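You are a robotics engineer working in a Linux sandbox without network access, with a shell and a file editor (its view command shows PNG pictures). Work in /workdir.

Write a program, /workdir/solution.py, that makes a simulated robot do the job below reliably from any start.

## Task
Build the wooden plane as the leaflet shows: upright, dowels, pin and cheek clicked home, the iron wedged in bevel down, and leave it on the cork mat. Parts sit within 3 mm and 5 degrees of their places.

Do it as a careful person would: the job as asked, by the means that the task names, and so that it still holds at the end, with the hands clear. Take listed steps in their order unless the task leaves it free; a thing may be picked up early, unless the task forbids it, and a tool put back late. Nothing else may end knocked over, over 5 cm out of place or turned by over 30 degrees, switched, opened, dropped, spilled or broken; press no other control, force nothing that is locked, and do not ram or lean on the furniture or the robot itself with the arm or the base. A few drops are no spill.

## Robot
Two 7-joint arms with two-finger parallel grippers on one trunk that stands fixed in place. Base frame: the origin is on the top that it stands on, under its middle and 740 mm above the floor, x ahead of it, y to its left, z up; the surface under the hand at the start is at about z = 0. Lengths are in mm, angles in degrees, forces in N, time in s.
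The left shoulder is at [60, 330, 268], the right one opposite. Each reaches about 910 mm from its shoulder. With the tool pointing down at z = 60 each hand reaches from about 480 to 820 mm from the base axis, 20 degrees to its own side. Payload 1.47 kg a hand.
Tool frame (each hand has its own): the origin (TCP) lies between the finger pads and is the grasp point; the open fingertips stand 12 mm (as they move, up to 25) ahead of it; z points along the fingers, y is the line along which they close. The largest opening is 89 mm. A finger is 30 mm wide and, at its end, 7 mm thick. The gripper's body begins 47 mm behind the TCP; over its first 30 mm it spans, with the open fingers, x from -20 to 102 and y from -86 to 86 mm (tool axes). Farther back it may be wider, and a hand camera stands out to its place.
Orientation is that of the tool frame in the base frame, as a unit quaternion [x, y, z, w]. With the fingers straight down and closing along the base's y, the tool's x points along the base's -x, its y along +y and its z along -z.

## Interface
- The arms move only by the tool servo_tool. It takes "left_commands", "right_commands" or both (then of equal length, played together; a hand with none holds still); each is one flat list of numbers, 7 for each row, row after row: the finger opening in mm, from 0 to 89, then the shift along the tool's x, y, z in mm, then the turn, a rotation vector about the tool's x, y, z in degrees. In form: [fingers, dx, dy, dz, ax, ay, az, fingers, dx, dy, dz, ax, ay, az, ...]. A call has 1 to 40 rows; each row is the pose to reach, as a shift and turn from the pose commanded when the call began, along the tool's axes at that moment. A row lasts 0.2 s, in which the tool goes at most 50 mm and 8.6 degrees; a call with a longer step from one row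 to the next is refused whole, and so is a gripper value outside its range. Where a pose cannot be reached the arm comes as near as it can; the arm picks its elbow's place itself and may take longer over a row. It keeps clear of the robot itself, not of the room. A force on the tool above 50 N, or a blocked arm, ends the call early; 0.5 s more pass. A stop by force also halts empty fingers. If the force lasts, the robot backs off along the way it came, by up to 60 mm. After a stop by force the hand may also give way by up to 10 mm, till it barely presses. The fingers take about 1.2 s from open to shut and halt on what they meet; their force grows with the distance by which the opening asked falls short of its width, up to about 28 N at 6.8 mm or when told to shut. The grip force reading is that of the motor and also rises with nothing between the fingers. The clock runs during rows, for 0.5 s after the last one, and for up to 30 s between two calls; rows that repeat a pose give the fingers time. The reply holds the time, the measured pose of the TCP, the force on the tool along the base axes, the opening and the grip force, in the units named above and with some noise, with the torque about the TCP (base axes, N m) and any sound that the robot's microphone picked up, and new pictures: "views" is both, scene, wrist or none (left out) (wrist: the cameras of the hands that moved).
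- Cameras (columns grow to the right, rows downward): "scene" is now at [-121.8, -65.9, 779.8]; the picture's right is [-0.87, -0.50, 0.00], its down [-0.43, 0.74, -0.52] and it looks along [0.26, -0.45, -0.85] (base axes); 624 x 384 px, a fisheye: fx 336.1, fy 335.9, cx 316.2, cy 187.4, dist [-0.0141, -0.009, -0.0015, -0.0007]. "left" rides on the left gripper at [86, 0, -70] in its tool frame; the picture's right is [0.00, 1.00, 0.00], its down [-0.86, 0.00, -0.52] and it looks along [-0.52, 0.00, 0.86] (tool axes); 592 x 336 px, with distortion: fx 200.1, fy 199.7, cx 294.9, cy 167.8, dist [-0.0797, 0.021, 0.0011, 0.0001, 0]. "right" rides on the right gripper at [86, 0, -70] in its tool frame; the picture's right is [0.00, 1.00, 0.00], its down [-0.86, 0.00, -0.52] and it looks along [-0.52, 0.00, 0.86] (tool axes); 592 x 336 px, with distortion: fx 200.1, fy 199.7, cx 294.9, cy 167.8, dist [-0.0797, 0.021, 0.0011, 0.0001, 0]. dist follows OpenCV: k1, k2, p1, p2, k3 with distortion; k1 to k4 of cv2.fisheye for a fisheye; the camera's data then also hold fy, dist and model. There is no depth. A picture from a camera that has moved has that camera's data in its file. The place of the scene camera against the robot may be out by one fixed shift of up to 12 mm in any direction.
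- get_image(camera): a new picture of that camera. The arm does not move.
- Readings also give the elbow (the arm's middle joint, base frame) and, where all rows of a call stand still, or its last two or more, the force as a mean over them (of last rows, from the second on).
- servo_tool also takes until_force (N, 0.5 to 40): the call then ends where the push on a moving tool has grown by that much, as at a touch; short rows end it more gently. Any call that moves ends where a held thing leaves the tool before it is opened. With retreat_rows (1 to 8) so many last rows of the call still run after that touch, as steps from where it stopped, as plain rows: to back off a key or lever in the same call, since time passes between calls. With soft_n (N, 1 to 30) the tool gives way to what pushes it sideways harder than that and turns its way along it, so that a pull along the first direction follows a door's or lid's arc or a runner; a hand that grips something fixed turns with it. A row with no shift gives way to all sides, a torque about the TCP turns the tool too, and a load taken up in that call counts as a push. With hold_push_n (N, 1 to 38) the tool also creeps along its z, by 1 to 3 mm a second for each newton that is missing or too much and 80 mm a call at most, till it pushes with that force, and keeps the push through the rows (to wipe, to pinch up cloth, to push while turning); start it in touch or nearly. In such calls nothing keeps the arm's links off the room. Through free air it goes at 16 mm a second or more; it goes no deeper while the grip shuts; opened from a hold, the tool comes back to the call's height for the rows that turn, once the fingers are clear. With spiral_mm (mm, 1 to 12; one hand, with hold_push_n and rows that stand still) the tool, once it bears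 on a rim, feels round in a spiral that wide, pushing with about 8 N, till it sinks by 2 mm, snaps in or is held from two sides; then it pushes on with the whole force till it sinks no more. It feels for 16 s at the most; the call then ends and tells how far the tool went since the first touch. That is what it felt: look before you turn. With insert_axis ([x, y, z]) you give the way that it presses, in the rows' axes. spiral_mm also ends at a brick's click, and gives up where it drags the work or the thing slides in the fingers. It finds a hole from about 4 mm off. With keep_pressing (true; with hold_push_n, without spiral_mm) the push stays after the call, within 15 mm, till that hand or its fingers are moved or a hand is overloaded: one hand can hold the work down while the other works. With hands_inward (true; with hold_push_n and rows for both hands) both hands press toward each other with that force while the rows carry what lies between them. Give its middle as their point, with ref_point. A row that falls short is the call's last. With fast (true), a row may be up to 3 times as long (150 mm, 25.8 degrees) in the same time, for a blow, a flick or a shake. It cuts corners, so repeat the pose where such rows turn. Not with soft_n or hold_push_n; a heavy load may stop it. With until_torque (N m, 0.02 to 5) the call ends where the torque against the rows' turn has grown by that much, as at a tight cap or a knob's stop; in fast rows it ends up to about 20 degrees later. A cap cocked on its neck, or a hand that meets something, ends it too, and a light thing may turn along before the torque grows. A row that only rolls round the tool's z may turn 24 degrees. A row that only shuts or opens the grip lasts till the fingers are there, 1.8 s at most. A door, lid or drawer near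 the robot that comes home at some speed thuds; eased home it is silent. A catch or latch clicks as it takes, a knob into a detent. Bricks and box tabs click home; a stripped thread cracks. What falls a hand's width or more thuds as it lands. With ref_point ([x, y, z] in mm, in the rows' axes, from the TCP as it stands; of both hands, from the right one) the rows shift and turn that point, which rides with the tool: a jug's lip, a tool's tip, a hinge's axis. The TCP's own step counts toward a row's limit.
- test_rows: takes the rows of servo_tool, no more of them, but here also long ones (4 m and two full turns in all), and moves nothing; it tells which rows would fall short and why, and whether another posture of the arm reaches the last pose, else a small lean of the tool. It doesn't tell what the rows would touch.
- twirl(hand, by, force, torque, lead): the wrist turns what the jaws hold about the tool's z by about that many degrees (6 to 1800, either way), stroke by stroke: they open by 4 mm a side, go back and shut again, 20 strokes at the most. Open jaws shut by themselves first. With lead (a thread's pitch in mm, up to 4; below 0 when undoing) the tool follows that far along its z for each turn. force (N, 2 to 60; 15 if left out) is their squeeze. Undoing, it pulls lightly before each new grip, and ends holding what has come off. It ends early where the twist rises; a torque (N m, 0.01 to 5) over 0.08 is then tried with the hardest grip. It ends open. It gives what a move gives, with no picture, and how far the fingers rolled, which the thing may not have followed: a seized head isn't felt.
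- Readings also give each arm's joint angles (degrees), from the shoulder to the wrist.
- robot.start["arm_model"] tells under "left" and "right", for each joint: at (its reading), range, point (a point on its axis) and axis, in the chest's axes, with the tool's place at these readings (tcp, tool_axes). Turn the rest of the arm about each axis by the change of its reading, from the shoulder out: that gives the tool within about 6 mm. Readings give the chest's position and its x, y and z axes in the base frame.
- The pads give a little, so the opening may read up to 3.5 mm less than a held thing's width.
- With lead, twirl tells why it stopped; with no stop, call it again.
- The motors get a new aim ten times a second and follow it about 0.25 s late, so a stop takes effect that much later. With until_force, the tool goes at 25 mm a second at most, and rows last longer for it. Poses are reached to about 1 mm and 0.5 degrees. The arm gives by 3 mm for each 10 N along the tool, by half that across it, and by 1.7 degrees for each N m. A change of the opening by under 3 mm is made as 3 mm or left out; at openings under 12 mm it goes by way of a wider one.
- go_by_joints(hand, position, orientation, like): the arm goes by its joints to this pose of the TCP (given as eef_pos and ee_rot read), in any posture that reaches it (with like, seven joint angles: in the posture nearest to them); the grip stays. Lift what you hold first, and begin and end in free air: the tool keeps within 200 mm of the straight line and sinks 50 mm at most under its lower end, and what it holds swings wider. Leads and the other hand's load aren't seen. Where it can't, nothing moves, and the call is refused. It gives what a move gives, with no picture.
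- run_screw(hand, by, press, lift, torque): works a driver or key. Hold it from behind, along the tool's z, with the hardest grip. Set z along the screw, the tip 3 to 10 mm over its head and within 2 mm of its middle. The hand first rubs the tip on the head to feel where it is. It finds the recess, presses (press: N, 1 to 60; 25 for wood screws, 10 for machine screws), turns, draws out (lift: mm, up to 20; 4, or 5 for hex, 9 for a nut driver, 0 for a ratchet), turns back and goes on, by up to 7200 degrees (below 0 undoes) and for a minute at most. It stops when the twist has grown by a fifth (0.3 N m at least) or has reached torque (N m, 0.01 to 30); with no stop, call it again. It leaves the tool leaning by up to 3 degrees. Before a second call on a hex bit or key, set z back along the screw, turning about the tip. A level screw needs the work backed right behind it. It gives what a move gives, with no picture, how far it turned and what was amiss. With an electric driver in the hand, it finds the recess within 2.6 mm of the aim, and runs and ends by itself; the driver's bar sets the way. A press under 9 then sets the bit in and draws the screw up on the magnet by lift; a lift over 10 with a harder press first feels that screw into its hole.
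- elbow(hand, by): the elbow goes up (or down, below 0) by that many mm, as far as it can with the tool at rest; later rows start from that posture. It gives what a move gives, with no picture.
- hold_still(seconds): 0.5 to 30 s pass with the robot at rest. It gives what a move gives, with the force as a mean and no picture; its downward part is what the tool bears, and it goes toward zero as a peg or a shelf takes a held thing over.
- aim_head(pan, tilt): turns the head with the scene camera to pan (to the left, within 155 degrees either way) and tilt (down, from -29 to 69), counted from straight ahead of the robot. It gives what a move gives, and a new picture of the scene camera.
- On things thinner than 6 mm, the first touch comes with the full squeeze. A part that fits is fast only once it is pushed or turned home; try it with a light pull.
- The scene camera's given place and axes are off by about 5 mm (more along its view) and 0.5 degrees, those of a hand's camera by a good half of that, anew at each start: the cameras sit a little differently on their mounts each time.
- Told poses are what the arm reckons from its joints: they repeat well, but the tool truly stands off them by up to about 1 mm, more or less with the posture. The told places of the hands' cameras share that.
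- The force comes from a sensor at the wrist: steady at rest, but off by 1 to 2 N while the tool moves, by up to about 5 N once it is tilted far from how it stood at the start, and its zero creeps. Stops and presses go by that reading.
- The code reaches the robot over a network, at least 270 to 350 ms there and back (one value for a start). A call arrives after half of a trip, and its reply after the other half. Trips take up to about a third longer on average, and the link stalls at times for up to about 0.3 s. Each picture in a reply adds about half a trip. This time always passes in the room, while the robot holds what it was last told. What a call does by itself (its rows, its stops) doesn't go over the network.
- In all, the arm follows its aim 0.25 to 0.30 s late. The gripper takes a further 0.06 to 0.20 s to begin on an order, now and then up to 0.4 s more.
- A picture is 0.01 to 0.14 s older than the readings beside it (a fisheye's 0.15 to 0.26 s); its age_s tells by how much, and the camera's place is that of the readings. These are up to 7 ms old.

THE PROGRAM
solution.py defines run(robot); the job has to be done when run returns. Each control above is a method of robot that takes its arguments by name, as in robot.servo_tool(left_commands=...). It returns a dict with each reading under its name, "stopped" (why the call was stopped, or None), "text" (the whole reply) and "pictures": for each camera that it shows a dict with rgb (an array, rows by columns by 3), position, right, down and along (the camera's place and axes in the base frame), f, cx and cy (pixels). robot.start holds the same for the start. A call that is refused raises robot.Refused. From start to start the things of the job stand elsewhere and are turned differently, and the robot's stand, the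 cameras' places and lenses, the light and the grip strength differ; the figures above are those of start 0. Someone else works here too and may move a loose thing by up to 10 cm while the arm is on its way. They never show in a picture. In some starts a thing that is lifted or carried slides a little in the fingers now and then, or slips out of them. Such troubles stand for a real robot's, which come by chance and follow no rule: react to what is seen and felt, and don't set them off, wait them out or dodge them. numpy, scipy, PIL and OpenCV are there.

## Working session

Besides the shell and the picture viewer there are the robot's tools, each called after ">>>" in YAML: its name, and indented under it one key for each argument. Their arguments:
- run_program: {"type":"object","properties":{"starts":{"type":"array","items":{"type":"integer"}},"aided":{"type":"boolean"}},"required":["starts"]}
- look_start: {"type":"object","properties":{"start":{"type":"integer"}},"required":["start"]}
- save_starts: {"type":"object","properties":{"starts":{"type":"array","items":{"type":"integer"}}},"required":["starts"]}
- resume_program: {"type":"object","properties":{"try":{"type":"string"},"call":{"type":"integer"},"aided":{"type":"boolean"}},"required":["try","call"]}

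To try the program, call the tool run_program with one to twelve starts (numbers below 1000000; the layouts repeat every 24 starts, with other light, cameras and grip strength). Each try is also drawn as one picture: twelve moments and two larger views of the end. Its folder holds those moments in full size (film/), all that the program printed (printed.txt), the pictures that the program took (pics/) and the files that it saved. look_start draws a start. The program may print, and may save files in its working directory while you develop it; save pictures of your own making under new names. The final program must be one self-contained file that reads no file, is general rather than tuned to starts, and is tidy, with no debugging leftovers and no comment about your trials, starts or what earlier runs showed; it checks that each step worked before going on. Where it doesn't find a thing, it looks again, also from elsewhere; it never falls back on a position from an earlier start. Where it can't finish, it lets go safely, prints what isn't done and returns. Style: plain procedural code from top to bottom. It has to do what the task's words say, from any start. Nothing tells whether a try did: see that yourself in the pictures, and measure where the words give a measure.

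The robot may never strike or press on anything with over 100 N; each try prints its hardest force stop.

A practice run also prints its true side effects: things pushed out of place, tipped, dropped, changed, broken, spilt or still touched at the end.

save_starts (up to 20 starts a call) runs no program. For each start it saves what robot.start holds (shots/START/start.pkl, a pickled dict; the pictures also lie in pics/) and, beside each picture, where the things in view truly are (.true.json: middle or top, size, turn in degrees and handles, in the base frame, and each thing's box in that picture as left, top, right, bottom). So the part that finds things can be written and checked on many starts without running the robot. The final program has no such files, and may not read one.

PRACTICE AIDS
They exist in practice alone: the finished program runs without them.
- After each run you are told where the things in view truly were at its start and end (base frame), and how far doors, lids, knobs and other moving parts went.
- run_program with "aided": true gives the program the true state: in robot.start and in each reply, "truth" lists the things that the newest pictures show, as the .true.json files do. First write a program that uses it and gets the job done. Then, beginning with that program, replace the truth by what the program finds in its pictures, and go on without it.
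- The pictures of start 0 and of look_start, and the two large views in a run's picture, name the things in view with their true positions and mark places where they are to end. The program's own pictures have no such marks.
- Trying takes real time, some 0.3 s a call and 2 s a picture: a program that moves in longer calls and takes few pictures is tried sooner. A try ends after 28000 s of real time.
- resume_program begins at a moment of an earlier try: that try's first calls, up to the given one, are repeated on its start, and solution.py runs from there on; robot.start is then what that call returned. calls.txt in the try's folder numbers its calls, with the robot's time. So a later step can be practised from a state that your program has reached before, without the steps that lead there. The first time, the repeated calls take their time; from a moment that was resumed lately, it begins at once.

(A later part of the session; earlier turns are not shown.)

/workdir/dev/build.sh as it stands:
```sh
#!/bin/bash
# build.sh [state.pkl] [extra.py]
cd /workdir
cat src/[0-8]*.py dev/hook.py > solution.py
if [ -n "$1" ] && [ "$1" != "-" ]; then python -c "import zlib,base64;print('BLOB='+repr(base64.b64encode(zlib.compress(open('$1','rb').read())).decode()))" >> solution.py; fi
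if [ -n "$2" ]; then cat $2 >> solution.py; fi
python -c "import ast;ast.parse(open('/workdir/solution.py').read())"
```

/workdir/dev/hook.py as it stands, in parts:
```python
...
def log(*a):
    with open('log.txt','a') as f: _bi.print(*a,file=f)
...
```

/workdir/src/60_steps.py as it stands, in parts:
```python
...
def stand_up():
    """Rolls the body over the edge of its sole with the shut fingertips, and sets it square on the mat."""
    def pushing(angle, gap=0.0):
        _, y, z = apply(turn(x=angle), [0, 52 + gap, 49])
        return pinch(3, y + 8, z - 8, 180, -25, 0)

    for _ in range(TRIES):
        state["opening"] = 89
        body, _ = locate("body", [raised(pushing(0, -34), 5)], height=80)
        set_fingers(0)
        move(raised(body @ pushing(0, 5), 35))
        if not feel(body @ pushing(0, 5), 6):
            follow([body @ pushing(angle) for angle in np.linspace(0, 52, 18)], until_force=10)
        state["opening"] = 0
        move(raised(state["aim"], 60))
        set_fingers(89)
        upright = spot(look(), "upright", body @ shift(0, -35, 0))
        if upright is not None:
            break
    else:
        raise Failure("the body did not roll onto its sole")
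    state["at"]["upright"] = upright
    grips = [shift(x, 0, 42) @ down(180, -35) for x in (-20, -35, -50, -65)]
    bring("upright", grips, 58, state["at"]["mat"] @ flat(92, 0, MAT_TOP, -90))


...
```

View /workdir/runs/026_start2/film.png

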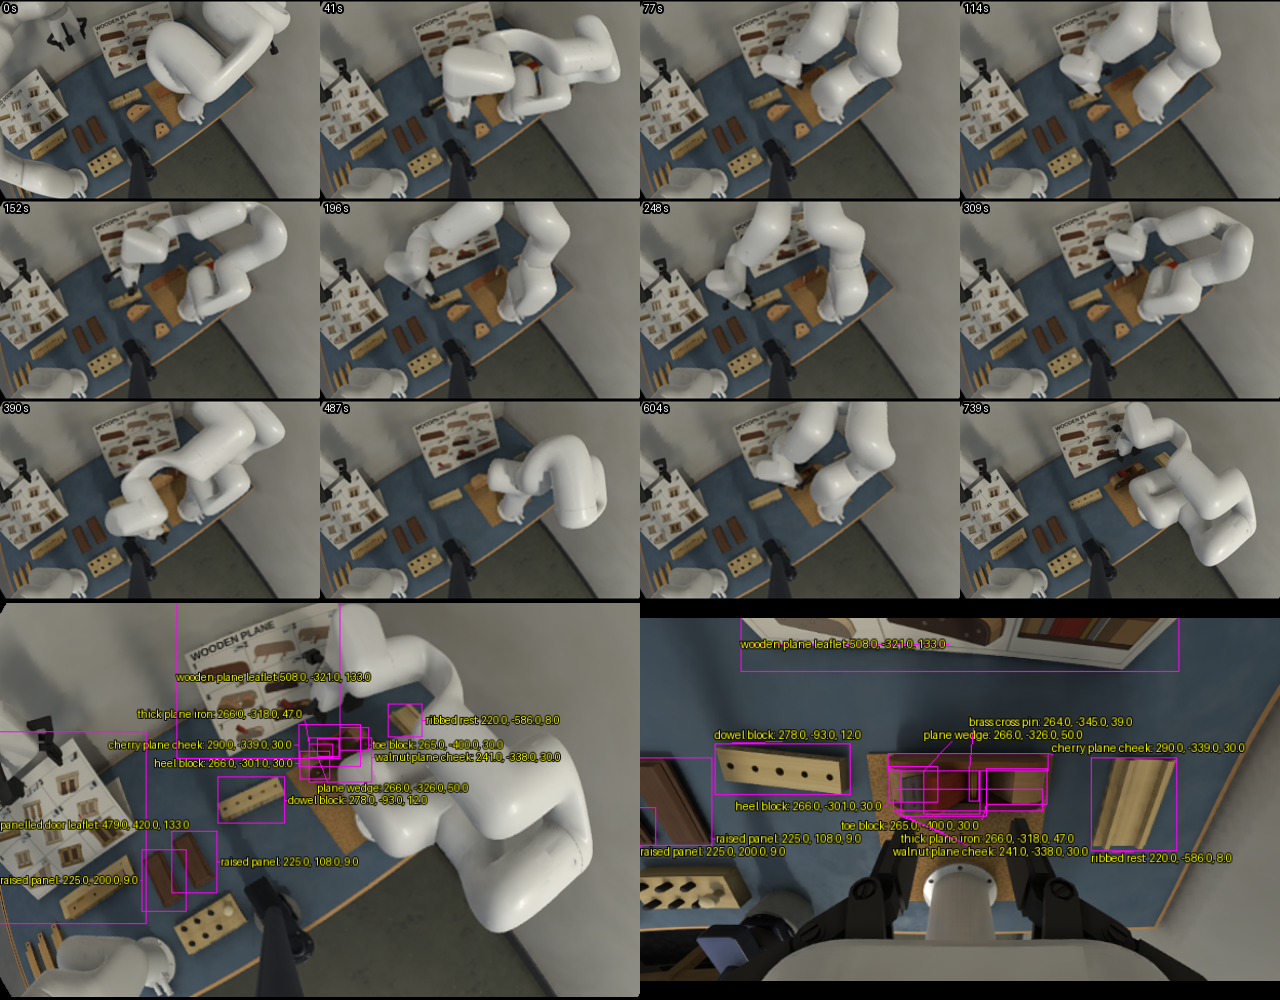

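```bash
cd /workdir && sed -i 's/pushing(0, 5)/pushing(0, 9)/g; s/flat(92, 0, MAT_TOP, -90)/flat(86, 0, MAT_TOP, -90)/' src/60_steps.py && cat > dev/sum.py <<'EOF'
import sys,glob,re
for d in sorted(glob.glob('/workdir/runs/%s_*'%sys.argv[1]),key=lambda d:int(d.split('start')[-1])):
    try: L=open(d+'/log.txt').read().split('\n')
    except Exception: print(d,'no log'); continue
    step=[l for l in L if l.startswith('==== STEP')]
    ok=any('==== DONE' in l for l in L)
    last=[l for l in L if l.strip()][-3:]
    err=[l for l in L if re.match(r'^(\w+\.)?\w*(Failure|Error|Refused|Exception)\b',l)]
    t=[l for l in L if re.search(r' t\d+ ',l)]
    print(d.split('/')[-1],'DONE' if ok else 'FAIL '+(step[-1][5:] if step else '')+' '+' '.join(err)[:150], re.search(r' (t\d+) ',t[-1]).group(1), 'pecks',sum('   feed' in l for l in L),'putbacks',sum('set_fingers<release<put_back' in l for l in L),'surveys',sum('look' in l and 'survey<locate' in l for l in L)//5, 'joints',sum('take_posture<' in l and 'glide' not in l for l in L), 'stops',sum(bool(re.search('left the tool|leaves|above 50|blocked|overload',l)) for l in L))
EOF
dev/build.sh
```

```text
(no output)
```

>>> run_program:
  starts: [0,1,3,4,9,12]
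  aided: true

```text
start 0: the program ran to its end; ended at 556 s after 266 calls; force stops 0; side effects: none; picture: runs/027_start0/film.png
truly, at the start (base frame, mm): cork mat top [165.0, -330.0, 4.0], turned -90.0 degrees; cherry plane cheek middle [193.0, -329.0, 9.0], turned -100.0 degrees; heel block middle [172.0, -112.0, 20.0], turned -115.0 degrees; toe block middle [80.0, -119.0, 20.0], turned -89.0 degrees; thick plane iron middle [243.0, -558.0, 18.0], turned -104.0 degrees; plane wedge middle [175.0, -542.0, 21.0], turned -104.0 degrees; plane dowel middle [280.0, -42.0, 36.0], turned -89.0 degrees; plane dowel middle [280.0, -76.0, 36.0], turned -89.0 degrees; plane dowel middle [281.0, -144.0, 36.0], turned -89.0 degrees; plane dowel middle [281.0, -178.0, 36.0], turned -89.0 degrees; brass cross pin middle [280.0, -110.0, 36.0], turned -89.0 degrees; walnut plane cheek middle [22.0, -527.0, 5.0], turned -72.0 degrees; dowel block middle [280.0, -110.0, 12.0], turned -89.0 degrees; ribbed rest middle [209.0, -550.0, 8.0], turned -104.0 degrees; raised panel middle [225.0, 108.0, 9.0], turned -90.0 degrees; wooden plane leaflet middle [440.0, -332.0, 133.0], turned -97.0 degrees
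truly, at the end (base frame, mm): cork mat top [165.0, -330.0, 4.0], turned -90.0 degrees; cherry plane cheek middle [264.0, -329.0, 9.0], turned -90.0 degrees; heel block middle [264.0, -291.0, 33.0], turned -89.0 degrees; toe block middle [263.0, -390.0, 33.0], turned -89.0 degrees; thick plane iron middle [243.0, -558.0, 18.0], turned -104.0 degrees; plane wedge middle [175.0, -542.0, 21.0], turned -104.0 degrees; plane dowel middle [262.0, -257.0, 35.0], turned -90.0 degrees; plane dowel middle [254.0, -303.0, 35.0], turned -89.0 degrees; plane dowel middle [252.0, -383.0, 35.0], turned -90.0 degrees; plane dowel middle [268.0, -405.0, 35.0], turned -90.0 degrees; brass cross pin middle [272.0, -335.0, 35.0], turned -90.0 degrees; walnut plane cheek middle [22.0, -527.0, 5.0], turned -72.0 degrees; ribbed rest middle [209.0, -550.0, 8.0], turned -104.0 degrees; panelled door leaflet middle [479.0, 420.0, 133.0], turned -90.0 degrees; raised panel middle [225.0, 200.0, 9.0], turned -90.0 degrees; raised panel middle [225.0, 108.0, 9.0], turned -90.0 degrees

start 1: the program ran to its end; ended at 873 s after 427 calls; force stops 0; side effects: none; picture: runs/027_start1/film.png
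truly, at the start (base frame, mm): cork mat top [165.0, -330.0, 4.0], turned -90.0 degrees; cherry plane cheek middle [222.0, -339.0, 9.0], turned -90.0 degrees; heel block middle [200.0, -125.0, 20.0], turned -85.0 degrees; toe block middle [5.0, -156.0, 20.0], turned -73.0 degrees; thick plane iron middle [313.0, -581.0, 18.0], turned -104.0 degrees; plane wedge middle [245.0, -564.0, 21.0], turned -104.0 degrees; plane dowel middle [273.0, -31.0, 36.0], turned -86.0 degrees; plane dowel middle [276.0, -65.0, 36.0], turned -86.0 degrees; plane dowel middle [281.0, -133.0, 36.0], turned -86.0 degrees; plane dowel middle [283.0, -167.0, 36.0], turned -86.0 degrees; brass cross pin middle [278.0, -99.0, 36.0], turned -86.0 degrees; walnut plane cheek middle [113.0, -615.0, 5.0], turned -87.0 degrees; wooden plane leaflet middle [455.0, -259.0, 133.0], turned -100.0 degrees; dowel block middle [278.0, -99.0, 12.0], turned -86.0 degrees; ribbed rest middle [279.0, -573.0, 8.0], turned -104.0 degrees; raised panel middle [225.0, 108.0, 9.0], turned -90.0 degrees
truly, at the end (base frame, mm): cork mat top [165.0, -330.0, 4.0], turned -90.0 degrees; cherry plane cheek middle [273.0, -334.0, 30.0], turned -90.0 degrees; heel block middle [248.0, -296.0, 30.0], turned -90.0 degrees; toe block middle [248.0, -395.0, 30.0], turned -90.0 degrees; thick plane iron middle [247.0, -314.0, 47.0], turned -90.0 degrees; plane wedge middle [249.0, -321.0, 50.0], turned -90.0 degrees; plane dowel middle [247.0, -262.0, 28.0], turned -90.0 degrees; plane dowel middle [247.0, -308.0, 20.0], turned -90.0 degrees; plane dowel middle [247.0, -388.0, 18.0], turned -90.0 degrees; plane dowel middle [247.0, -410.0, 34.0], turned -90.0 degrees; brass cross pin middle [247.0, -341.0, 39.0],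 turned -90.0 degrees; walnut plane cheek middle [224.0, -334.0, 30.0], turned -90.0 degrees; wooden plane leaflet middle [455.0, -259.0, 133.0], turned -100.0 degrees; dowel block middle [281.0, -100.0, 12.0], turned -87.0 degrees; ribbed rest middle [279.0, -573.0, 8.0], turned -104.0 degrees; panelled door leaflet middle [479.0, 420.0, 133.0], turned -90.0 degrees

start 3: the program ran to its end; ended at 590 s after 279 calls; force stops 0; side effects: none; picture: runs/027_start3/film.png
truly, at the start (base frame, mm): cork mat top [165.0, -330.0, 4.0], turned -90.0 degrees; cherry plane cheek middle [184.0, -338.0, 9.0], turned -82.0 degrees; heel block middle [149.0, -89.0, 20.0], turned -97.0 degrees; toe block middle [37.0, -136.0, 20.0], turned -85.0 degrees; thick plane iron middle [263.0, -568.0, 18.0], turned -116.0 degrees; plane wedge middle [200.0, -537.0, 21.0], turned -116.0 degrees; plane dowel middle [330.0, -11.0, 36.0], turned -104.0 degrees; plane dowel middle [322.0, -44.0, 36.0], turned -104.0 degrees; plane dowel middle [305.0, -110.0, 36.0], turned -104.0 degrees; plane dowel middle [297.0, -143.0, 36.0], turned -104.0 degrees; brass cross pin middle [313.0, -77.0, 36.0], turned -104.0 degrees; walnut plane cheek middle [62.0, -617.0, 5.0], turned -71.0 degrees; dowel block middle [313.0, -77.0, 12.0], turned -104.0 degrees; ribbed rest middle [232.0, -552.0, 8.0], turned -116.0 degrees; raised panel middle [225.0, 108.0, 9.0], turned -90.0 degrees; raised panel middle [225.0, 200.0, 9.0], turned -90.0 degrees
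truly, at the end (base frame, mm): cork mat top [165.0, -330.0, 4.0], turned -90.0 degrees; cherry plane cheek middle [260.0, -327.0, 9.0], turned -90.0 degrees; heel block middle [260.0, -290.0, 33.0], turned -91.0 degrees; toe block middle [260.0, -388.0, 33.0], turned -90.0 degrees; thick plane iron middle [263.0, -568.0, 18.0], turned -116.0 degrees; plane wedge middle [200.0, -537.0, 21.0], turned -116.0 degrees; plane dowel middle [258.0, -255.0, 35.0], turned -91.0 degrees; plane dowel middle [250.0, -301.0, 35.0], turned -91.0 degrees; plane dowel middle [248.0, -381.0, 35.0], turned -90.0 degrees; plane dowel middle [263.0, -403.0, 35.0], turned -90.0 degrees; brass cross pin middle [269.0, -334.0, 35.0], turned -90.0 degrees; walnut plane cheek middle [62.0, -617.0, 5.0], turned -71.0 degrees; ribbed rest middle [232.0, -552.0, 8.0], turned -116.0 degrees; wooden plane leaflet middle [499.0, -374.0, 133.0], turned -94.0 degrees; dowel block middle [312.0, -78.0, 12.0], turned -104.0 degrees; panelled door leaflet middle [479.0, 420.0, 133.0], turned -90.0 degrees

start 4: the program ran to its end; ended at 282 s after 142 calls; force stops 0; side effects: none; picture: runs/027_start4/film.png
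truly, at the start (base frame, mm): cork mat top [165.0, -330.0, 4.0], turned -90.0 degrees; cherry plane cheek middle [223.0, -336.0, 9.0], turned -91.0 degrees; heel block middle [142.0, -94.0, 20.0], turned -83.0 degrees; toe block middle [56.0, -136.0, 20.0], turned -64.0 degrees; thick plane iron middle [246.0, -566.0, 18.0], turned -72.0 degrees; plane dowel middle [329.0, -144.0, 36.0], turned -67.0 degrees; plane dowel middle [342.0, -175.0, 36.0], turned -67.0 degrees; brass cross pin middle [316.0, -112.0, 36.0], turned -67.0 degrees; walnut plane cheek middle [0.0, -573.0, 5.0], turned -94.0 degrees; wooden plane leaflet middle [454.0, -451.0, 133.0], turned -77.0 degrees; dowel block middle [316.0, -112.0, 12.0], turned -67.0 degrees; ribbed rest middle [213.0, -577.0, 8.0], turned -72.0 degrees; raised panel middle [225.0, 108.0, 9.0], turned -90.0 degrees
truly, at the end (base frame, mm): cork mat top [165.0, -330.0, 4.0], turned -90.0 degrees; cherry plane cheek middle [261.0, -336.0, 9.0], turned -90.0 degrees; heel block middle [142.0, -94.0, 20.0], turned -83.0 degrees; toe block middle [56.0, -136.0, 20.0], turned -64.0 degrees; thick plane iron middle [246.0, -566.0, 18.0], turned -72.0 degrees; plane wedge middle [180.0, -588.0, 21.0], turned -72.0 degrees; plane dowel middle [289.0, -50.0, 36.0], turned -67.0 degrees; plane dowel middle [272.0, -313.0, 17.0], turned -3.0 degrees; plane dowel middle [249.0, -390.0, 35.0], turned -90.0 degrees; plane dowel middle [265.0, -412.0, 35.0], turned -64.0 degrees; brass cross pin middle [315.0, -113.0, 36.0], turned -67.0 degrees; walnut plane cheek middle [0.0, -573.0, 5.0], turned -94.0 degrees; dowel block middle [315.0, -113.0, 12.0], turned -67.0 degrees; raised panel middle [225.0, 108.0, 9.0], turned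 -90.0 degrees; turned door knob middle [65.0, 86.0, 32.0], turned -90.0 degrees; raised panel middle [225.0, 200.0, 9.0], turned -90.0 degrees

start 9: the program ran to its end; ended at 142 s after 64 calls; force stops 0; side effects: none; picture: runs/027_start9/film.png
truly, at the start (base frame, mm): cork mat top [165.0, -330.0, 4.0], turned -90.0 degrees; cherry plane cheek middle [168.0, -338.0, 9.0], turned -98.0 degrees; heel block middle [171.0, -124.0, 20.0], turned -88.0 degrees; toe block middle [45.0, -143.0, 20.0], turned -98.0 degrees; thick plane iron middle [234.0, -553.0, 18.0], turned -94.0 degrees; plane wedge middle [164.0, -548.0, 21.0], turned -94.0 degrees; plane dowel middle [303.0, -40.0, 36.0], turned -105.0 degrees; plane dowel middle [294.0, -73.0, 36.0], turned -105.0 degrees; plane dowel middle [277.0, -139.0, 36.0], turned -105.0 degrees; plane dowel middle [268.0, -172.0, 36.0], turned -105.0 degrees; brass cross pin middle [285.0, -106.0, 36.0], turned -105.0 degrees; walnut plane cheek middle [24.0, -581.0, 5.0], turned -75.0 degrees; dowel block middle [285.0, -106.0, 12.0], turned -105.0 degrees; ribbed rest middle [199.0, -550.0, 8.0], turned -94.0 degrees; wooden plane leaflet middle [464.0, -370.0, 133.0], turned -96.0 degrees; raised panel middle [225.0, 108.0, 9.0], turned -90.0 degrees
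truly, at the end (base frame, mm): cork mat top [165.0, -330.0, 4.0], turned -90.0 degrees; cherry plane cheek middle [168.0, -338.0, 9.0], turned -98.0 degrees; heel block middle [171.0, -124.0, 20.0], turned -88.0 degrees; toe block middle [45.0, -143.0, 20.0], turned -98.0 degrees; thick plane iron middle [234.0, -553.0, 18.0], turned -94.0 degrees; plane wedge middle [164.0, -548.0, 21.0], turned -94.0 degrees; walnut plane cheek middle [24.0, -581.0, 5.0], turned -75.0 degrees; dowel block middle [285.0, -106.0, 12.0], turned -105.0 degrees; wooden plane leaflet middle [464.0, -370.0, 133.0], turned -96.0 degrees; ribbed rest middle [199.0, -550.0, 8.0], turned -94.0 degrees; turned door knob middle [65.0, 86.0, 32.0], turned -90.0 degrees; raised panel middle [225.0, 108.0, 9.0], turned -90.0 degrees; panelled door leaflet middle [479.0, 420.0, 133.0], turned -90.0 degrees; raised panel middle [225.0, 200.0, 9.0], turned -90.0 degrees; peg block middle [65.0, 145.0, 13.0], turned -90.0 degrees

start 12: the program ran to its end; ended at 746 s after 339 calls; force stops 0; side effects: none; picture: runs/027_start12/film.png
truly, at the start (base frame, mm): cork mat top [165.0, -330.0, 4.0], turned -90.0 degrees; cherry plane cheek middle [200.0, -341.0, 9.0], turned -84.0 degrees; heel block middle [159.0, -123.0, 20.0], turned -84.0 degrees; toe block middle [1.0, -148.0, 20.0], turned -110.0 degrees; thick plane iron middle [225.0, -541.0, 18.0], turned -73.0 degrees; plane wedge middle [159.0, -562.0, 21.0], turned -73.0 degrees; plane dowel middle [241.0, -38.0, 36.0], turned -93.0 degrees; plane dowel middle [239.0, -72.0, 36.0], turned -93.0 degrees; plane dowel middle [236.0, -140.0, 36.0], turned -93.0 degrees; plane dowel middle [234.0, -174.0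, 36.0], turned -93.0 degrees; brass cross pin middle [237.0, -106.0, 36.0], turned -93.0 degrees; walnut plane cheek middle [21.0, -584.0, 5.0], turned -76.0 degrees; wooden plane leaflet middle [461.0, -220.0, 133.0], turned -77.0 degrees; ribbed rest middle [192.0, -551.0, 8.0], turned -73.0 degrees; dowel block middle [237.0, -106.0, 12.0], turned -93.0 degrees; raised panel middle [225.0, 108.0, 9.0], turned -90.0 degrees
truly, at the end (base frame, mm): cork mat top [165.0, -330.0, 4.0], turned -90.0 degrees; cherry plane cheek middle [277.0, -338.0, 30.0], turned -91.0 degrees; heel block middle [253.0, -299.0, 30.0], turned -91.0 degrees; toe block middle [252.0, -398.0, 30.0], turned -91.0 degrees; thick plane iron middle [254.0, -317.0, 46.0], turned -91.0 degrees; plane wedge middle [253.0, -324.0, 50.0], turned -91.0 degrees; brass cross pin middle [251.0, -344.0, 39.0], turned -91.0 degrees; walnut plane cheek middle [228.0, -337.0, 30.0], turned -91.0 degrees; wooden plane leaflet middle [461.0, -220.0, 133.0], turned -77.0 degrees; dowel block middle [237.0, -106.0, 12.0], turned -93.0 degrees; ribbed rest middle [192.0, -551.0, 8.0], turned -73.0 degrees; panelled door leaflet middle [479.0, 420.0, 133.0], turned -90.0 degrees; raised panel middle [225.0, 200.0, 9.0], turned -90.0 degrees; raised panel middle [225.0, 108.0, 9.0], turned -90.0 degrees
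```

```bash
cd /workdir && python dev/sum.py 027; for s in 0 3; do echo ---- $s; awk '/STEP 9/{f=1} f' runs/027_start$s/log.txt | grep -vE '^  File|^    |look' | cut -c1-250 | head -40; done; echo; echo ---- 9;  awk '/STEP 1 /{f=1} f' runs/027_start9/log.txt | grep -vE '^  File|^    |look' | cut -c1-220 | head -30
```

```text
027_start0 FAIL STEP 9 click on the walnut cheek  t555 pecks 20 putbacks 0 surveys 2 joints 0 stops 0
027_start1 DONE t872 pecks 50 putbacks 2 surveys 0 joints 4 stops 0
027_start3 FAIL STEP 8 fit the toe block  t589 pecks 34 putbacks 1 surveys 0 joints 0 stops 0
027_start4 FAIL STEP 4 click in the third dowel  t282 pecks 2 putbacks 1 surveys 0 joints 2 stops 1
027_start9 FAIL STEP 1 lay out the cherry cheek  t141 pecks 0 putbacks 0 surveys 2 joints 2 stops 0
027_start12 DONE t745 pecks 22 putbacks 0 surveys 0 joints 3 stops 0
---- 0
==== STEP 9 click on the walnut cheek
   costs [ 76.76  32.45  90.57 183.72 143.61 153.73 101.1 ]
222 travel<hover_over<locate  t462 [229.9, -299.8, 193.5] F [0.1, 0.6, 0.0] w 88.5 q 8 -71 10 169 1 79 80  
223 travel<hover_over<locate  t465 [197.5, -293.1, 130.6] F [-0.2, 0.6, 0.0] w 88.5 q 8 -70 28 176 14 78 112  
   costs [  4.23   4.85   6.72  12.54  72.56  69.63 125.5 ]
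226 travel<hover_over<locate  t472 [27.2, -548.3, 127.1] F [0.2, 0.5, -0.2] w 88.5 q -84 -31 -9 161 -11 64 166  
227 travel<hover_over<locate  t474 [25.2, -547.0, 126.3] F [0.0, 0.5, -0.2] w 88.5 q -84 -31 -9 161 -11 64 166  
   found walnut [  -2.44 -534.46    0.  ] -72.19 ERR [0.31 0.49] -0.2
   costs [77.4    inf 54.75 13.35  2.76  3.95  1.96]
230 travel<hover_over<locate  t481 [27.7, -545.3, 127.9] F [0.2, 0.6, -0.4] w 88.5 q -31 -39 -57 152 -33 82 11  
233 travel<survey<locate  t488 [103.5, -84.2, 237.5] F [0.2, 0.6, -0.2] w 88.5 q 68 -58 9 160 9 67 -9  
234 travel<survey<locate  t489 [103.0, -83.1, 240.7] F [0.1, 0.5, -0.2] w 88.5 q 68 -57 9 159 9 68 -9  
236 travel<survey<locate  t492 [236.5, -153.1, 240.2] F [0.0, 0.8, -0.2] w 88.5 q 45 -57 0 160 0 67 0  
238 travel<survey<locate  t497 [269.6, -329.8, 240.0] F [0.1, 0.9, -0.4] w 88.5 q 15 -70 -10 163 -12 77 12  
240 travel<survey<locate  t501 [235.5, -506.1, 239.8] F [0.1, 0.7, -0.2] w 88.5 q -11 -64 -24 159 -26 74 25  
242 travel<survey<locate  t505 [80.9, -578.4, 240.1] F [0.1, 0.6, -0.3] w 88.5 q -37 -70 -32 157 -36 81 35  
   costs [ 4.13  4.85  6.72 12.66 73.73 70.69   inf]
244 travel<hover_over<locate  t512 [23.8, -545.5, 126.2] F [0.0, 0.8, -0.3] w 88.5 q -78 -32 -15 161 -14 65 168  
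   found walnut [  -2.68 -534.66    0.  ] -72.20 ERR [0.08 0.29] -0.2
   costs [76.76   inf 54.32 13.31  2.76  3.95  1.96]
247 travel<hover_over<locate  t520 [27.2, -543.8, 128.1] F [0.1, 0.9, -0.3] w 88.5 q -26 -44 -60 152 -36 85 15  
   costs [ 5.22  4.41  9.26 12.34  5.08  6.77  2.04]
250 travel<hover_over<locate  t524 [264.9, -349.6, 132.1] F [0.1, 0.7, -0.2] w 88.5 q 1 -45 -31 168 1 62 67  
253 travel<survey<locate  t531 [15.1, -575.3, 239.8] F [-0.1, 0.9, -0.3] w 88.5 q -43 -76 -36 156 -42 88 42  
255 travel<survey<locate  t535 [164.5, -555.7, 239.8] F [0.0, 0.7, -0.2] w 88.5 q -20 -69 -31 158 -34 79 33  
257 travel<survey<locate  t539 [250.1, -418.2, 240.6] F [-0.1, 0.9, -0.3] w 88.5 q 3 -73 -18 162 -21 80 23  
259 travel<survey<locate  t543 [249.8, -240.5, 240.5] F [0.0, 0.9, -0.2] w 88.5 q 34 -69 -6 163 -7 75 7  
261 travel<survey<locate  t547 [165.3, -102.8, 241.0] F [0.1, 0.8, -0.4] w 88.5 q 60 -57 3 159 3 67 -3  
   costs [ 71.31 119.73  50.58  12.95   2.76   3.95   1.97]
263 travel<hover_over<locate  t555 [24.9, -545.6, 128.0] F [0.2, 0.8, 0.0] w 88.5 q -29 -40 -59 151 -34 83 12  
==== FAILED Traceback (most recent call last):
<run_path>.Failure: the walnut was not found within reach

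---- 3

---- 9
==== STEP 1 lay out the cherry cheek
   costs [108.26  74.6   40.01  17.13  23.44   9.35  23.52  13.36]
23 travel<hover_over<locate  t63 [174.3, -277.8, 131.6] F [-0.2, 0.9, 0.1] w 88.7 q 0 -66 59 167 22 86 115  
24 test right hand would fall short: row 1 (row 1: the arm would meet the robot's body; short by 67.0 mm and 0.0 degrees; no clear posture reaches the last pose from here; it does with the tool turned by [-19.0, 20.0, -1
25 travel<hover_over<locate  t65 [174.5, -274.4, 131.4] F [-0.5, 1.3, -0.3] w 88.7 q -5 -60 69 162 20 87 119  
26 test right hand would fall short: row 1 (row 1: the arm would meet the robot's body; short by 64.0 mm and 0.0 degrees; no clear posture reaches the last pose from here; it does with the tool turned by [-9.0, 9.0, -8.0
27 travel<hover_over<locate  t68 [173.8, -280.7, 131.5] F [-0.5, 0.3, 0.3] w 88.7 q 6 -72 48 172 23 87 112  
28 test right hand would fall short: row 1 (row 1: the arm would meet the robot's body; short by 72.0 mm and 0.0 degrees; no clear posture reaches the last pose from here)
29 travel<survey<locate  t74 [103.1, -83.9, 239.3] F [-0.2, -0.6, 0.3] w 88.7 q 67 -58 10 160 10 68 -9  
31 travel<survey<locate  t78 [236.9, -153.5, 239.8] F [-0.4, -0.5, 0.2] w 88.7 q 44 -57 0 160 0 67 0  
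33 travel<survey<locate  t82 [269.3, -330.1, 239.6] F [-0.4, 0.1, 0.4] w 88.7 q 15 -70 -10 163 -12 76 12  
35 travel<survey<locate  t86 [236.3, -506.5, 239.5] F [-0.1, -0.3, -0.1] w 88.7 q -12 -63 -24 158 -25 73 24  
37 travel<survey<locate  t90 [81.7, -579.2, 240.0] F [-0.4, 0.1, -0.2] w 88.7 q -38 -69 -32 157 -35 81 35  
   costs [107.87  58.22  43.61   9.34  19.26   6.66  19.26  13.94]
39 travel<hover_over<locate  t98 [180.2, -279.7, 131.9] F [-0.3, 1.2, 0.2] w 88.7 q 8 -52 47 167 11 81 128  
40 test right hand would fall short: row 1 (row 1: the arm would meet the robot's body; short by 63.0 mm and 0.0 degrees; no clear posture reaches the last pose from here; it does with the tool turned by [-9.0, 10.0, -6.
41 travel<hover_over<locate  t100 [179.6, -282.4, 131.2] F [-0.3, 0.9, -0.2] w 88.7 q 12 -63 38 172 14 81 123  
42 test right hand would fall short: row 1 (row 1: the arm would meet the robot's body; short by 80.0 mm and 0.0 degrees; no clear posture reaches the last pose from here; it does with the tool turned by [-18.0, 23.0, -9
43 travel<hover_over<locate  t103 [181.4, -276.2, 131.7] F [-0.3, 1.0, 0.3] w 88.7 q 1 -42 58 162 7 82 135  
44 test right hand would fall short: row 1 (row 1: the arm would meet the robot's body; short by 56.0 mm and 0.0 degrees; no clear posture reaches the last pose from here; it does with the tool turned by [-15.0, 3.0, 0.0
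45 travel<survey<locate  t110 [16.6, -575.6, 239.7] F [-0.4, 0.2, 0.2] w 88.7 q -49 -72 -34 157 -38 83 38  
47 travel<survey<locate  t113 [165.4, -556.2, 239.8] F [-0.4, 0.0, -0.2] w 88.7 q -25 -66 -28 158 -30 76 29  
49 travel<survey<locate  t117 [250.4, -418.4, 239.7] F [-0.4, -0.5, 0.0] w 88.7 q -2 -72 -15 163 -17 78 18  
51 travel<survey<locate  t122 [249.9, -241.1, 239.9] F [0.6, -0.6, -0.1] w 88.7 q 29 -69 -2 164 -3 75 4  
53 travel<survey<locate  t126 [165.2, -103.5, 239.6] F [-0.4, -0.8, 0.2] w 88.7 q 55 -57 7 160 7 67 -7  
   costs [124.53  55.88  49.71   9.21  25.96   6.88  24.98  14.05]
55 travel<hover_over<locate  t133 [178.2, -276.5, 132.0] F [-0.2, 0.9, 0.1] w 88.7 q -1 -64 59 166 22 86 116  
56 test right hand would fall short: row 1 (row 1: the arm would meet the robot's body; short by 74.0 mm and 0.0 degrees; no clear posture reaches the last pose from here; it does with the tool turned by [-9.0, 10.0, -6.
57 travel<hover_over<locate  t136 [178.6, -279.4, 131.1] F [-0.1, 0.3, -0.2] w 88.7 q 2 -71 49 171 24 86 112  
58 test right hand would fall short: row 1 (row 1: the arm would meet the robot's body; short by 73.0 mm and 0.0 degrees; no clear posture reaches the last pose from here; it does with the tool turned by [-18.0, 23.0, -9
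```

```bash
cd /workdir && awk '/STEP 4/{f=1} f' runs/027_start4/log.txt | grep -vE '^  File|^    ' | cut -c1-330 | head -60
```

```text
==== STEP 4 click in the third dowel
   costs [0.]
82 travel<hover_over<locate  t177 [251.1, -308.1, 136.5] F [0.4, 0.3, 0.7] w 88.8 q 37 -54 -16 171 -28 71 -48  
   look 22 locate<fit_rod
   spot body [ 234.83 -335.9     4.  ] -90.63 share 0.81
   hole misses [-0.31  0.35 -0.15  0.38 -0.23  0.4 ]
   found body [ 234.6  -335.52    4.  ] -90.63 ERR [-0.4   0.19] -0.6
   costs [0.13 0.54]
85 travel<hover_over<locate  t182 [302.4, -81.2, 137.4] F [0.1, 0.2, 0.6] w 88.8 q 58 -10 -5 143 -16 56 -48  
   look 23 locate<fit_rod
   spot block [ 315.58 -112.69    0.  ] -67.97 share 0.99
   found block [ 315.58 -112.69    0.  ] -67.97 ERR [0.58 0.31] -1.0
88 move<grasp<fit_rod  t185 [302.5, -82.5, 117.6] F [0.2, 0.3, 0.6] w 23.5 q 58 -7 -5 144 -17 52 -47  
89 feel<grasp<fit_rod {'until_force': 8} t190 [302.5, -82.3, 62.9] F [0.0, 0.2, 0.6] w 23.5 q 57 0 -5 146 -19 42 -44  
90 set_fingers<grasp<fit_rod  t192 [302.5, -82.2, 62.9] F [0.0, 0.3, 0.6] w 8.1 q 57 0 -5 146 -19 42 -44  
   look 24 grasp<fit_rod
92 move<fit_rod<<lambda>  t195 [302.9, -82.3, 134.7] F [0.0, 0.4, 0.5] w 8.1 q 57 -9 -4 143 -16 55 -48  
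93 travel<fit_rod<<lambda>  t198 [251.1, -310.0, 136.0] F [0.3, 0.4, 0.7] w 0.0 q 37 -54 -17 171 -28 71 -49 stopped in row 13 : the held thing left the tool; the commanded pose is now the measured one 
94 take_posture<travel<fit_rod  t200 [250.8, -310.3, 137.0] F [0.2, 0.4, 0.6] w 0.0 q 54 -60 -32 170 -40 80 -38  
95 take_posture<travel<fit_rod  t201 [250.9, -310.2, 137.0] F [0.3, 0.5, 0.7] w 0.0 q 54 -59 -32 169 -39 80 -37  
   look 25 fit_rod<<lambda>
   WATCH 
98 release<put_back<fit_rod  t203 [250.9, -310.2, 137.0] F [0.3, 0.5, 0.8] w 0.0 q 54 -59 -32 169 -39 80 -37  
99 set_fingers<release<put_back  t205 [250.8, -310.1, 136.9] F [0.2, 0.4, 0.9] w 24.0 q 54 -59 -31 170 -39 80 -37  
100 move<release<put_back  t207 [250.6, -310.2, 149.0] F [0.2, 0.4, 0.7] w 24.0 q 54 -60 -30 168 -38 82 -38  
101 move<release<put_back  t208 [250.3, -310.3, 166.6] F [0.2, 0.3, 0.6] w 24.0 q 55 -61 -28 166 -36 85 -39  
   costs [0.]
102 travel<hover_over<locate  t209 [250.8, -310.2, 137.4] F [0.2, 0.3, 0.8] w 88.8 q 54 -60 -32 169 -39 80 -37  
   look 26 locate<fit_rod
   spot body [ 234.97 -335.61    4.  ] -90.68 share 0.80
   hole misses [-0.31  0.36 -0.27  0.18]
   found body [ 234.67 -335.34    4.  ] -90.68 ERR [-0.33  0.35] -0.7
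   costs [0.13 0.54]
105 travel<hover_over<locate  t214 [303.5, -81.3, 136.3] F [0.1, 0.1, 0.6] w 88.8 q 86 -11 -33 142 -22 57 -43  
   look 27 locate<fit_rod
   spot block [ 315.56 -112.62    0.  ] -68.00 share 0.99
   found block [ 315.56 -112.62    0.  ] -68.00 ERR [0.56 0.38] -1.0
108 move<grasp<fit_rod  t216 [304.2, -82.2, 116.6] F [0.0, 0.3, 0.7] w 35.6 q 86 -8 -33 143 -22 53 -43  
109 move<grasp<fit_rod  t218 [302.3, -80.7, 118.1] F [0.2, 0.4, 0.6] w 24.0 q 86 -9 -33 144 -22 53 -43  
110 feel<grasp<fit_rod {'until_force': 8} t223 [302.3, -80.9, 62.7] F [0.1, 0.2, 0.6] w 24.0 q 85 0 -33 147 -19 41 -45  
111 set_fingers<grasp<fit_rod  t225 [302.3, -80.8, 62.7] F [0.1, 0.1, 0.5] w 0.0 q 85 0 -33 147 -19 41 -45  
112 release<grasp<fit_rod  t226 [301.6, -80.3, 63.0] F [0.2, 0.3, 0.5] w 0.0 q 85 0 -33 147 -19 41 -44  
113 set_fingers<release<grasp  t228 [301.6, -80.4, 62.9] F [0.2, 0.2, 0.6] w 24.0 q 85 0 -33 147 -19 41 -44  
114 move<release<grasp  t231 [302.1, -80.5, 103.0] F [0.1, 0.2, 0.4] w 24.0 q 84 -7 -32 145 -21 50 -44  
115 move<release<grasp  t232 [302.4, -80.9, 163.6] F [0.1, 0.2, 0.4] w 24.0 q 87 -15 -33 140 -23 62 -43  
   costs [0.]
116 travel<hover_over<locate  t236 [250.3, -309.5, 136.0] F [0.4, 0.6, 0.7] w 88.8 q 54 -60 -33 170 -40 80 -37  
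   look 28 locate<fit_rod
   spot body [ 234.87 -335.39    4.  ] -90.69 share 0.76
   hole misses [-0.36  0.07 -0.24 -0.17]
   found body [ 234.57 -335.44    4.  ] -90.69 ERR [-0.43  0.24] -0.7
   costs [0.13 0.55]
119 travel<hover_over<locate  t240 [302.3, -80.8, 137.7] F [0.1, 0.1, 0.4] w 88.8 q 87 -12 -34 142 -23 57 -43  
   look 29 locate<fit_rod
   spot block [ 315.71 -112.51    0.  ] -68.07 share 0.99
   found block [ 315.71 -112.51    0.  ] -68.07 ERR [0.71 0.49] -1.1
122 move<grasp<fit_rod  t243 [302.5, -80.6, 118.1] F [0.0, 0.3, 0.5] w 24.0 q 87 -9 -34 143 -22 54 -43  
123 feel<grasp<fit_rod {'until_force': 8} t248 [302.9, -80.7, 63.2] F [0.0, 0.3, 0.5] w 24.0 q 86 0 -34 146 -19 42 -44  
124 set_fingers<grasp<fit_rod  t250 [302.9, -80.6, 63.2] F [0.0, 0.3, 0.5] w 0.0 q 86 0 -34 146 -19 42 -44  
125 release<grasp<fit_rod  t251 [302.1, -79.9, 63.1] F [0.0, 0.3, 0.6] w 0.0 q 86 0 -34 146 -19 42 -44  
```

```bash
cd /workdir && awk '/STEP 8/{f=1} f' runs/027_start3/log.txt | grep -vE '^  File|^    |move<feed|feel<feed' | cut -c1-300 | head -90
```

```text
==== STEP 8 fit the toe block
   costs [  5.06  48.07   4.04 210.45  48.87   9.98 210.95  12.36]
239 travel<hover_over<locate  t510 [37.6, -120.2, 146.1] F [-0.2, 0.3, -0.1] w 88.8 q 87 -23 9 152 2 75 -5  
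240 test right hand would fall short: row 1 (row 1: the arm would meet the robot's body; short by 86.0 mm and 0.0 degrees; no clear posture reaches the last pose from here; it does with the tool turned by [-5.0, 27.0, -13.0] degrees about the base axes)
241 travel<hover_over<locate  t512 [38.5, -124.9, 144.2] F [-0.6, 0.4, -0.2] w 88.8 q 89 -41 6 164 3 67 -7  
242 test right hand would fall short: row 1 (row 1: the arm would meet the robot's body; short by 36.0 mm and 0.0 degrees; no clear posture reaches the last pose from here; it does with the tool turned by [-3.0, 15.0, -3.0] degrees about the base axes)
243 travel<hover_over<locate  t519 [38.4, -125.2, 144.4] F [-0.6, 0.0, -0.2] w 88.8 q 47 -59 47 162 35 79 142  
   look 44 locate<fit_wood
   found toe [  5.94 -77.12   0.  ] -84.92 ERR [ 0.28 -0.08] 0.1
   costs [0.]
246 travel<hover_over<locate  t526 [261.1, -386.1, 157.3] F [-0.4, 0.0, -0.3] w 88.8 q -5 -57 0 171 -10 65 88  
   look 45 locate<fit_wood
   spot body [ 235.02 -327.57    4.  ] -90.06 share 0.67
   found body [ 235.02 -327.57    4.  ] -90.06 ERR [ 0.02 -0.6 ] -0.1
   costs [  5.12  63.68   4.04 260.87  64.57   9.96 261.7   11.56]
249 travel<hover_over<locate  t534 [36.7, -128.2, 146.1] F [-0.3, 0.4, 0.0] w 88.8 q 84 -25 11 153 4 76 -3  
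250 test right hand would fall short: row 1 (row 1: the arm would meet the robot's body; short by 48.0 mm and 0.0 degrees; no clear posture reaches the last pose from here; it does with the tool turned by [-1.0, 14.0, -6.0] degrees about the base axes)
251 travel<hover_over<locate  t537 [36.8, -133.9, 144.5] F [-0.6, 0.2, -0.2] w 88.8 q 86 -44 10 165 7 68 -5  
   look 46 locate<fit_wood
   found toe [  6.13 -77.12   0.  ] -85.16 ERR [ 0.23 -0.2 ] -0.2
254 move<grasp<fit_wood  t539 [37.1, -134.3, 99.4] F [0.1, 0.2, 0.0] w 68.0 q 86 -38 12 170 8 57 -5  
255 feel<grasp<fit_wood {'until_force': 8} t544 [37.1, -133.8, 46.7] F [-0.3, 0.1, -0.2] w 68.0 q 85 -26 14 174 10 41 -5  
256 set_fingers<grasp<fit_wood  t547 [37.1, -133.9, 46.8] F [-0.7, 0.0, 0.4] w 52.0 q 85 -26 14 174 10 41 -5  
   look 47 grasp<fit_wood
258 move<fit_wood<<lambda>  t550 [37.0, -134.9, 130.0] F [-0.2, 0.0, -1.0] w 52.0 q 86 -43 10 167 7 65 -4  
259 move<fit_wood<<lambda>  t551 [37.1, -134.1, 126.3] F [-0.2, -0.1, -0.9] w 52.0 q 86 -42 10 167 7 64 -5  
260 travel<fit_wood<<lambda>  t557 [261.7, -385.6, 126.9] F [-0.5, 0.2, -0.9] w 52.0 q 26 -62 -35 172 -43 72 -64  
   look 48 fit_wood<<lambda>
   WATCH toe block [262.0, -387.0, 98.0] rel [  0.3  -1.4 -28.9] yaw -90 tilt 3 z [77.0, 120.0]
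   feed [0. 0. 0.] depth -2.9
   feed [1.7 0.  0. ] depth -2.9
   feed [0.85 1.47 0.  ] depth -2.9
   feed [-0.85  1.47  0.  ] depth -2.9
   feed [-1.7  0.   0. ] depth 4.6
274 feel<fit_wood<<lambda> {'until_force': 8} t582 [259.1, -386.2, 62.0] F [0.0, 0.0, -0.6] w 52.0 q 23 -48 -44 178 -55 54 -60 TOUCH 
   seat 2.2
275 release<fit_wood<<lambda>  t584 [259.4, -386.4, 62.5] F [-0.2, 0.2, -0.7] w 52.0 q 23 -48 -44 178 -55 54 -60  
276 set_fingers<release<fit_wood  t586 [259.4, -386.3, 62.5] F [0.0, 0.0, 0.1] w 67.6 q 23 -48 -44 178 -55 54 -60  
277 move<release<fit_wood  t588 [259.0, -385.9, 101.2] F [-0.1, 0.1, -0.3] w 67.6 q 24 -58 -37 175 -46 66 -64  
278 move<release<fit_wood  t589 [258.8, -386.1, 160.0] F [-0.4, -0.3, 0.1] w 67.6 q 27 -65 -30 169 -38 79 -66  
==== FAILED Traceback (most recent call last):
<run_path>.Failure: the toe did not go home on the dowels

   look 49 run<<module>
```

```bash
cd /workdir && for s in 1 12 0; do echo ---- $s; grep -E 'STEP|feed \[|WATCH|put_back<|seat|left the' runs/027_start$s/log.txt | awk '/feed \[/{n++; last=$0; next} {if(n){print "   feeds",n,last; n=0} print}' | cut -c1-250; done
```

```text
---- 1
==== STEP 0 look around
==== STEP 1 lay out the cherry cheek
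==== STEP 2 click in the first dowel
   WATCH plane dowel [260.0, -405.0, 109.0] rel [ -0.3   1.1 -27.6] yaw -90 tilt 0 z [82.0, 137.0]
   feeds 1    feed [0. 0. 0.] depth 4.5
==== STEP 3 click in the second dowel
   WATCH plane dowel [245.0, -384.0, 109.0] rel [ -0.1   1.1 -27.8] yaw -90 tilt 0 z [82.0, 137.0]
   feeds 1    feed [0. 0. 0.] depth 4.3
==== STEP 4 click in the third dowel
   WATCH plane dowel [250.0, -304.0, 110.0] rel [  0.4   1.1 -27.3] yaw -90 tilt 0 z [82.0, 137.0]
   feeds 1    feed [0. 0. 0.] depth 3.7
==== STEP 5 click in the fourth dowel
   WATCH plane dowel [260.0, -257.0, 109.0] rel [  0.3   1.3 -28.6] yaw -90 tilt 0 z [82.0, 137.0]
   feeds 18    feed [ 2.86 -1.84  0.  ] depth 0.2
153 move<put_back<fit_rod  t308 [262.2, -261.0, 98.6] F [-0.2, -0.1, -0.3] w 8.1 q 49 -37 -21 169 -29 58 -37  
154 travel<put_back<fit_rod  t313 [276.4, -33.3, 142.7] F [0.0, -0.1, -0.4] w 8.1 q 63 -3 -4 134 -9 62 -29  
155 feel<put_back<fit_rod {'until_force': 5} t320 [277.3, -32.5, 63.3] F [-0.2, -0.2, 0.4] w 8.1 q 62 6 -4 138 -10 48 -27 TOUCH 
156 release<put_back<fit_rod  t321 [279.0, -33.0, 63.6] F [-0.2, 0.1, -0.2] w 8.1 q 62 6 -4 138 -10 48 -27  
   WATCH plane dowel [260.0, -256.0, 109.0] rel [ -0.4   1.1 -27.5] yaw -90 tilt 0 z [82.0, 137.0]
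   feeds 1    feed [0. 0. 0.] depth 5.0
==== STEP 6 click in the pin
   WATCH brass cross pin [272.0, -330.0, 109.0] rel [ -0.1   3.5 -27.7] yaw -91 tilt 0 z [82.0, 137.0]
   feeds 18    feed [ 2.86 -1.84  0.  ] depth 0.1
232 move<put_back<fit_rod  t464 [273.9, -336.2, 98.4] F [0.0, 0.1, -0.7] w 9.9 q 33 -44 -25 172 -37 59 -51  
233 travel<put_back<fit_rod  t469 [280.4, -103.5, 143.2] F [0.1, -0.1, -0.8] w 9.9 q 55 -14 -3 145 -12 60 -33  
234 feel<put_back<fit_rod {'until_force': 5} t476 [281.2, -103.3, 63.3] F [0.1, -0.2, 0.1] w 9.9 q 54 -2 -3 149 -14 45 -30 TOUCH 
235 release<put_back<fit_rod  t477 [281.2, -103.2, 63.3] F [0.1, -0.1, -0.2] w 9.9 q 54 -2 -3 149 -14 45 -30  
   WATCH brass cross pin [272.0, -331.0, 109.0] rel [  0.1   1.1 -27. ] yaw -91 tilt 0 z [81.0, 136.0]
   feeds 1    feed [0. 0. 0.] depth 4.6
==== STEP 7 fit the heel block
   WATCH heel block [263.0, -287.0, 100.0] rel [ -0.9 -20.2 -26.6] yaw -91 tilt 0 z [80.0, 120.0]
   feeds 1    feed [0. 0. 0.] depth 4.8
   seat -0.0
==== STEP 8 fit the toe block
   WATCH toe block [262.0, -387.0, 100.0] rel [  0.5  -2.9 -23.5] yaw -92 tilt 0 z [80.0, 120.0]
   feeds 1    feed [0. 0. 0.] depth 4.9
   seat 0.1
==== STEP 9 click on the walnut cheek
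   WATCH heel block [265.0, -288.0, 33.0] rel [  1.4   3.9 -72.9] yaw -91 tilt 0 z [13.0, 53.0] | plane dowel [255.0, -299.0, 35.0] rel [ -8.6  -7.1 -70.9] yaw -91 tilt 0 z [7.0, 62.0] | walnut plane cheek [263.0, -327.0, 84.0] rel [ -0.6 -35.1 -21.9
   feeds 3    feed [0.85 1.47 0.  ] depth 4.5
   seat -4.4
==== STEP 10 stand the body upright
==== STEP 11 put in the iron
   WATCH thick plane iron [249.0, -256.0, 105.0] rel [  0.8 -21.6 -49.5] yaw -89 tilt 45 z [60.0, 150.0]
   feeds 3    feed [-1.2  0.  -0. ] depth 4.6
   WATCH 
==== STEP 12 drive in the wedge
   WATCH plane wedge [248.0, -273.0, 98.0] rel [ -0.1  -6.3 -33.9] yaw -90 tilt 51 z [57.0, 139.0]
   feeds 1    feed [ 0. -0.  0.] depth 4.1
   WATCH 
---- 12
==== STEP 0 look around
==== STEP 1 lay out the cherry cheek
==== STEP 2 click in the first dowel
   WATCH plane dowel [260.0, -407.0, 109.0] rel [ -0.4   0.4 -27.7] yaw 90 tilt 1 z [82.0, 137.0]
   feeds 1    feed [0. 0. 0.] depth 4.5
==== STEP 3 click in the second dowel
   WATCH plane dowel [245.0, -385.0, 110.0] rel [  0.3   1.2 -28. ] yaw 90 tilt 0 z [82.0, 137.0]
   feeds 7    feed [ 0.85 -1.47  0.  ] depth 4.5
==== STEP 4 click in the third dowel
   WATCH plane dowel [247.0, -308.0, 110.0] rel [ -0.7  -0.1 -27.7] yaw -90 tilt 0 z [82.0, 137.0]
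   feeds 1    feed [0. 0. 0.] depth 4.4
==== STEP 5 click in the fourth dowel
   WATCH plane dowel [256.0, -262.0, 110.0] rel [ -0.1   0.6 -28.3] yaw -90 tilt 0 z [82.0, 137.0]
   feeds 1    feed [0. 0. 0.] depth 4.1
==== STEP 6 click in the pin
   WATCH brass cross pin [267.0, -340.0, 109.0] rel [ -0.7   0.3 -28.1] yaw -91 tilt 0 z [82.0, 137.0]
   feeds 1    feed [0. 0. 0.] depth 4.2
==== STEP 7 fit the heel block
   WATCH heel block [259.0, -296.0, 100.0] rel [ -0.4 -20.9 -26.4] yaw -90 tilt 0 z [80.0, 120.0]
   feeds 1    feed [0. 0. 0.] depth 4.5
   seat -0.5
==== STEP 8 fit the toe block
   WATCH toe block [257.0, -396.0, 100.0] rel [ -0.6  -8.  -26.9] yaw -90 tilt 0 z [80.0, 120.0]
   feeds 1    feed [0. 0. 0.] depth 3.8
   seat 0.1
==== STEP 9 click on the walnut cheek
   WATCH walnut plane cheek [258.0, -337.0, 84.0] rel [ -0.5  -1.4 -18.2] yaw -90 tilt 0 z [79.0, 89.0]
   feeds 5    feed [-1.7  0.   0. ] depth 3.3
   seat -4.6
==== STEP 10 stand the body upright
==== STEP 11 put in the iron
   WATCH thick plane iron [254.0, -259.0, 105.0] rel [  0.1 -23.3 -49.5] yaw -90 tilt 45 z [60.0, 150.0]
   feeds 3    feed [-1.2   0.01 -0.  ] depth 3.9
   WATCH 
==== STEP 12 drive in the wedge
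   WATCH plane wedge [253.0, -277.0, 98.0] rel [ -0.6  -7.5 -34.6] yaw -91 tilt 50 z [57.0, 138.0]
   feeds 1    feed [ 0. -0.  0.] depth 3.9
   WATCH 
---- 0
==== STEP 0 look around
==== STEP 1 lay out the cherry cheek
==== STEP 2 click in the first dowel
   WATCH plane dowel [264.0, -405.0, 109.0] rel [ -0.4   0.  -27.8] yaw -90 tilt 0 z [82.0, 137.0]
   feeds 1    feed [0. 0. 0.] depth 4.2
==== STEP 3 click in the second dowel
   WATCH plane dowel [251.0, -386.0, 109.0] rel [  0.1   0.3 -27. ] yaw -90 tilt 0 z [82.0, 137.0]
   feeds 4    feed [-0.85  1.47  0.  ] depth 3.9
==== STEP 4 click in the third dowel
   WATCH plane dowel [254.0, -307.0, 109.0] rel [ -0.4   1.7 -27.9] yaw -89 tilt 0 z [82.0, 137.0]
   feeds 1    feed [0. 0. 0.] depth 4.3
==== STEP 5 click in the fourth dowel
   WATCH plane dowel [262.0, -260.0, 109.0] rel [ -0.1   0.5 -27.3] yaw -90 tilt 0 z [82.0, 137.0]
   feeds 2    feed [1.7 0.  0. ] depth 4.4
==== STEP 6 click in the pin
   WATCH brass cross pin [273.0, -334.0, 109.0] rel [  0.2   2.2 -27.2] yaw -90 tilt 0 z [81.0, 136.0]
   feeds 7    feed [ 0.85 -1.47  0.  ] depth 4.0
==== STEP 7 fit the heel block
   WATCH heel block [263.0, -292.0, 100.0] rel [  0.1 -20.6 -26.8] yaw -90 tilt 0 z [80.0, 121.0]
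   feeds 1    feed [0. 0. 0.] depth 4.0
   seat 0.1
==== STEP 8 fit the toe block
   WATCH toe block [264.0, -390.0, 100.0] rel [  0.2  -7.  -26.8] yaw -90 tilt 0 z [80.0, 120.0]
   feeds 4    feed [-0.85  1.47  0.  ] depth 5.3
   seat 0.0
==== STEP 9 click on the walnut cheek
    STEPS[k][1](); dump('%02d'%k)
    _, grip = locate(name, grips, raised(state["at"]["body"], part["seat"]))
```

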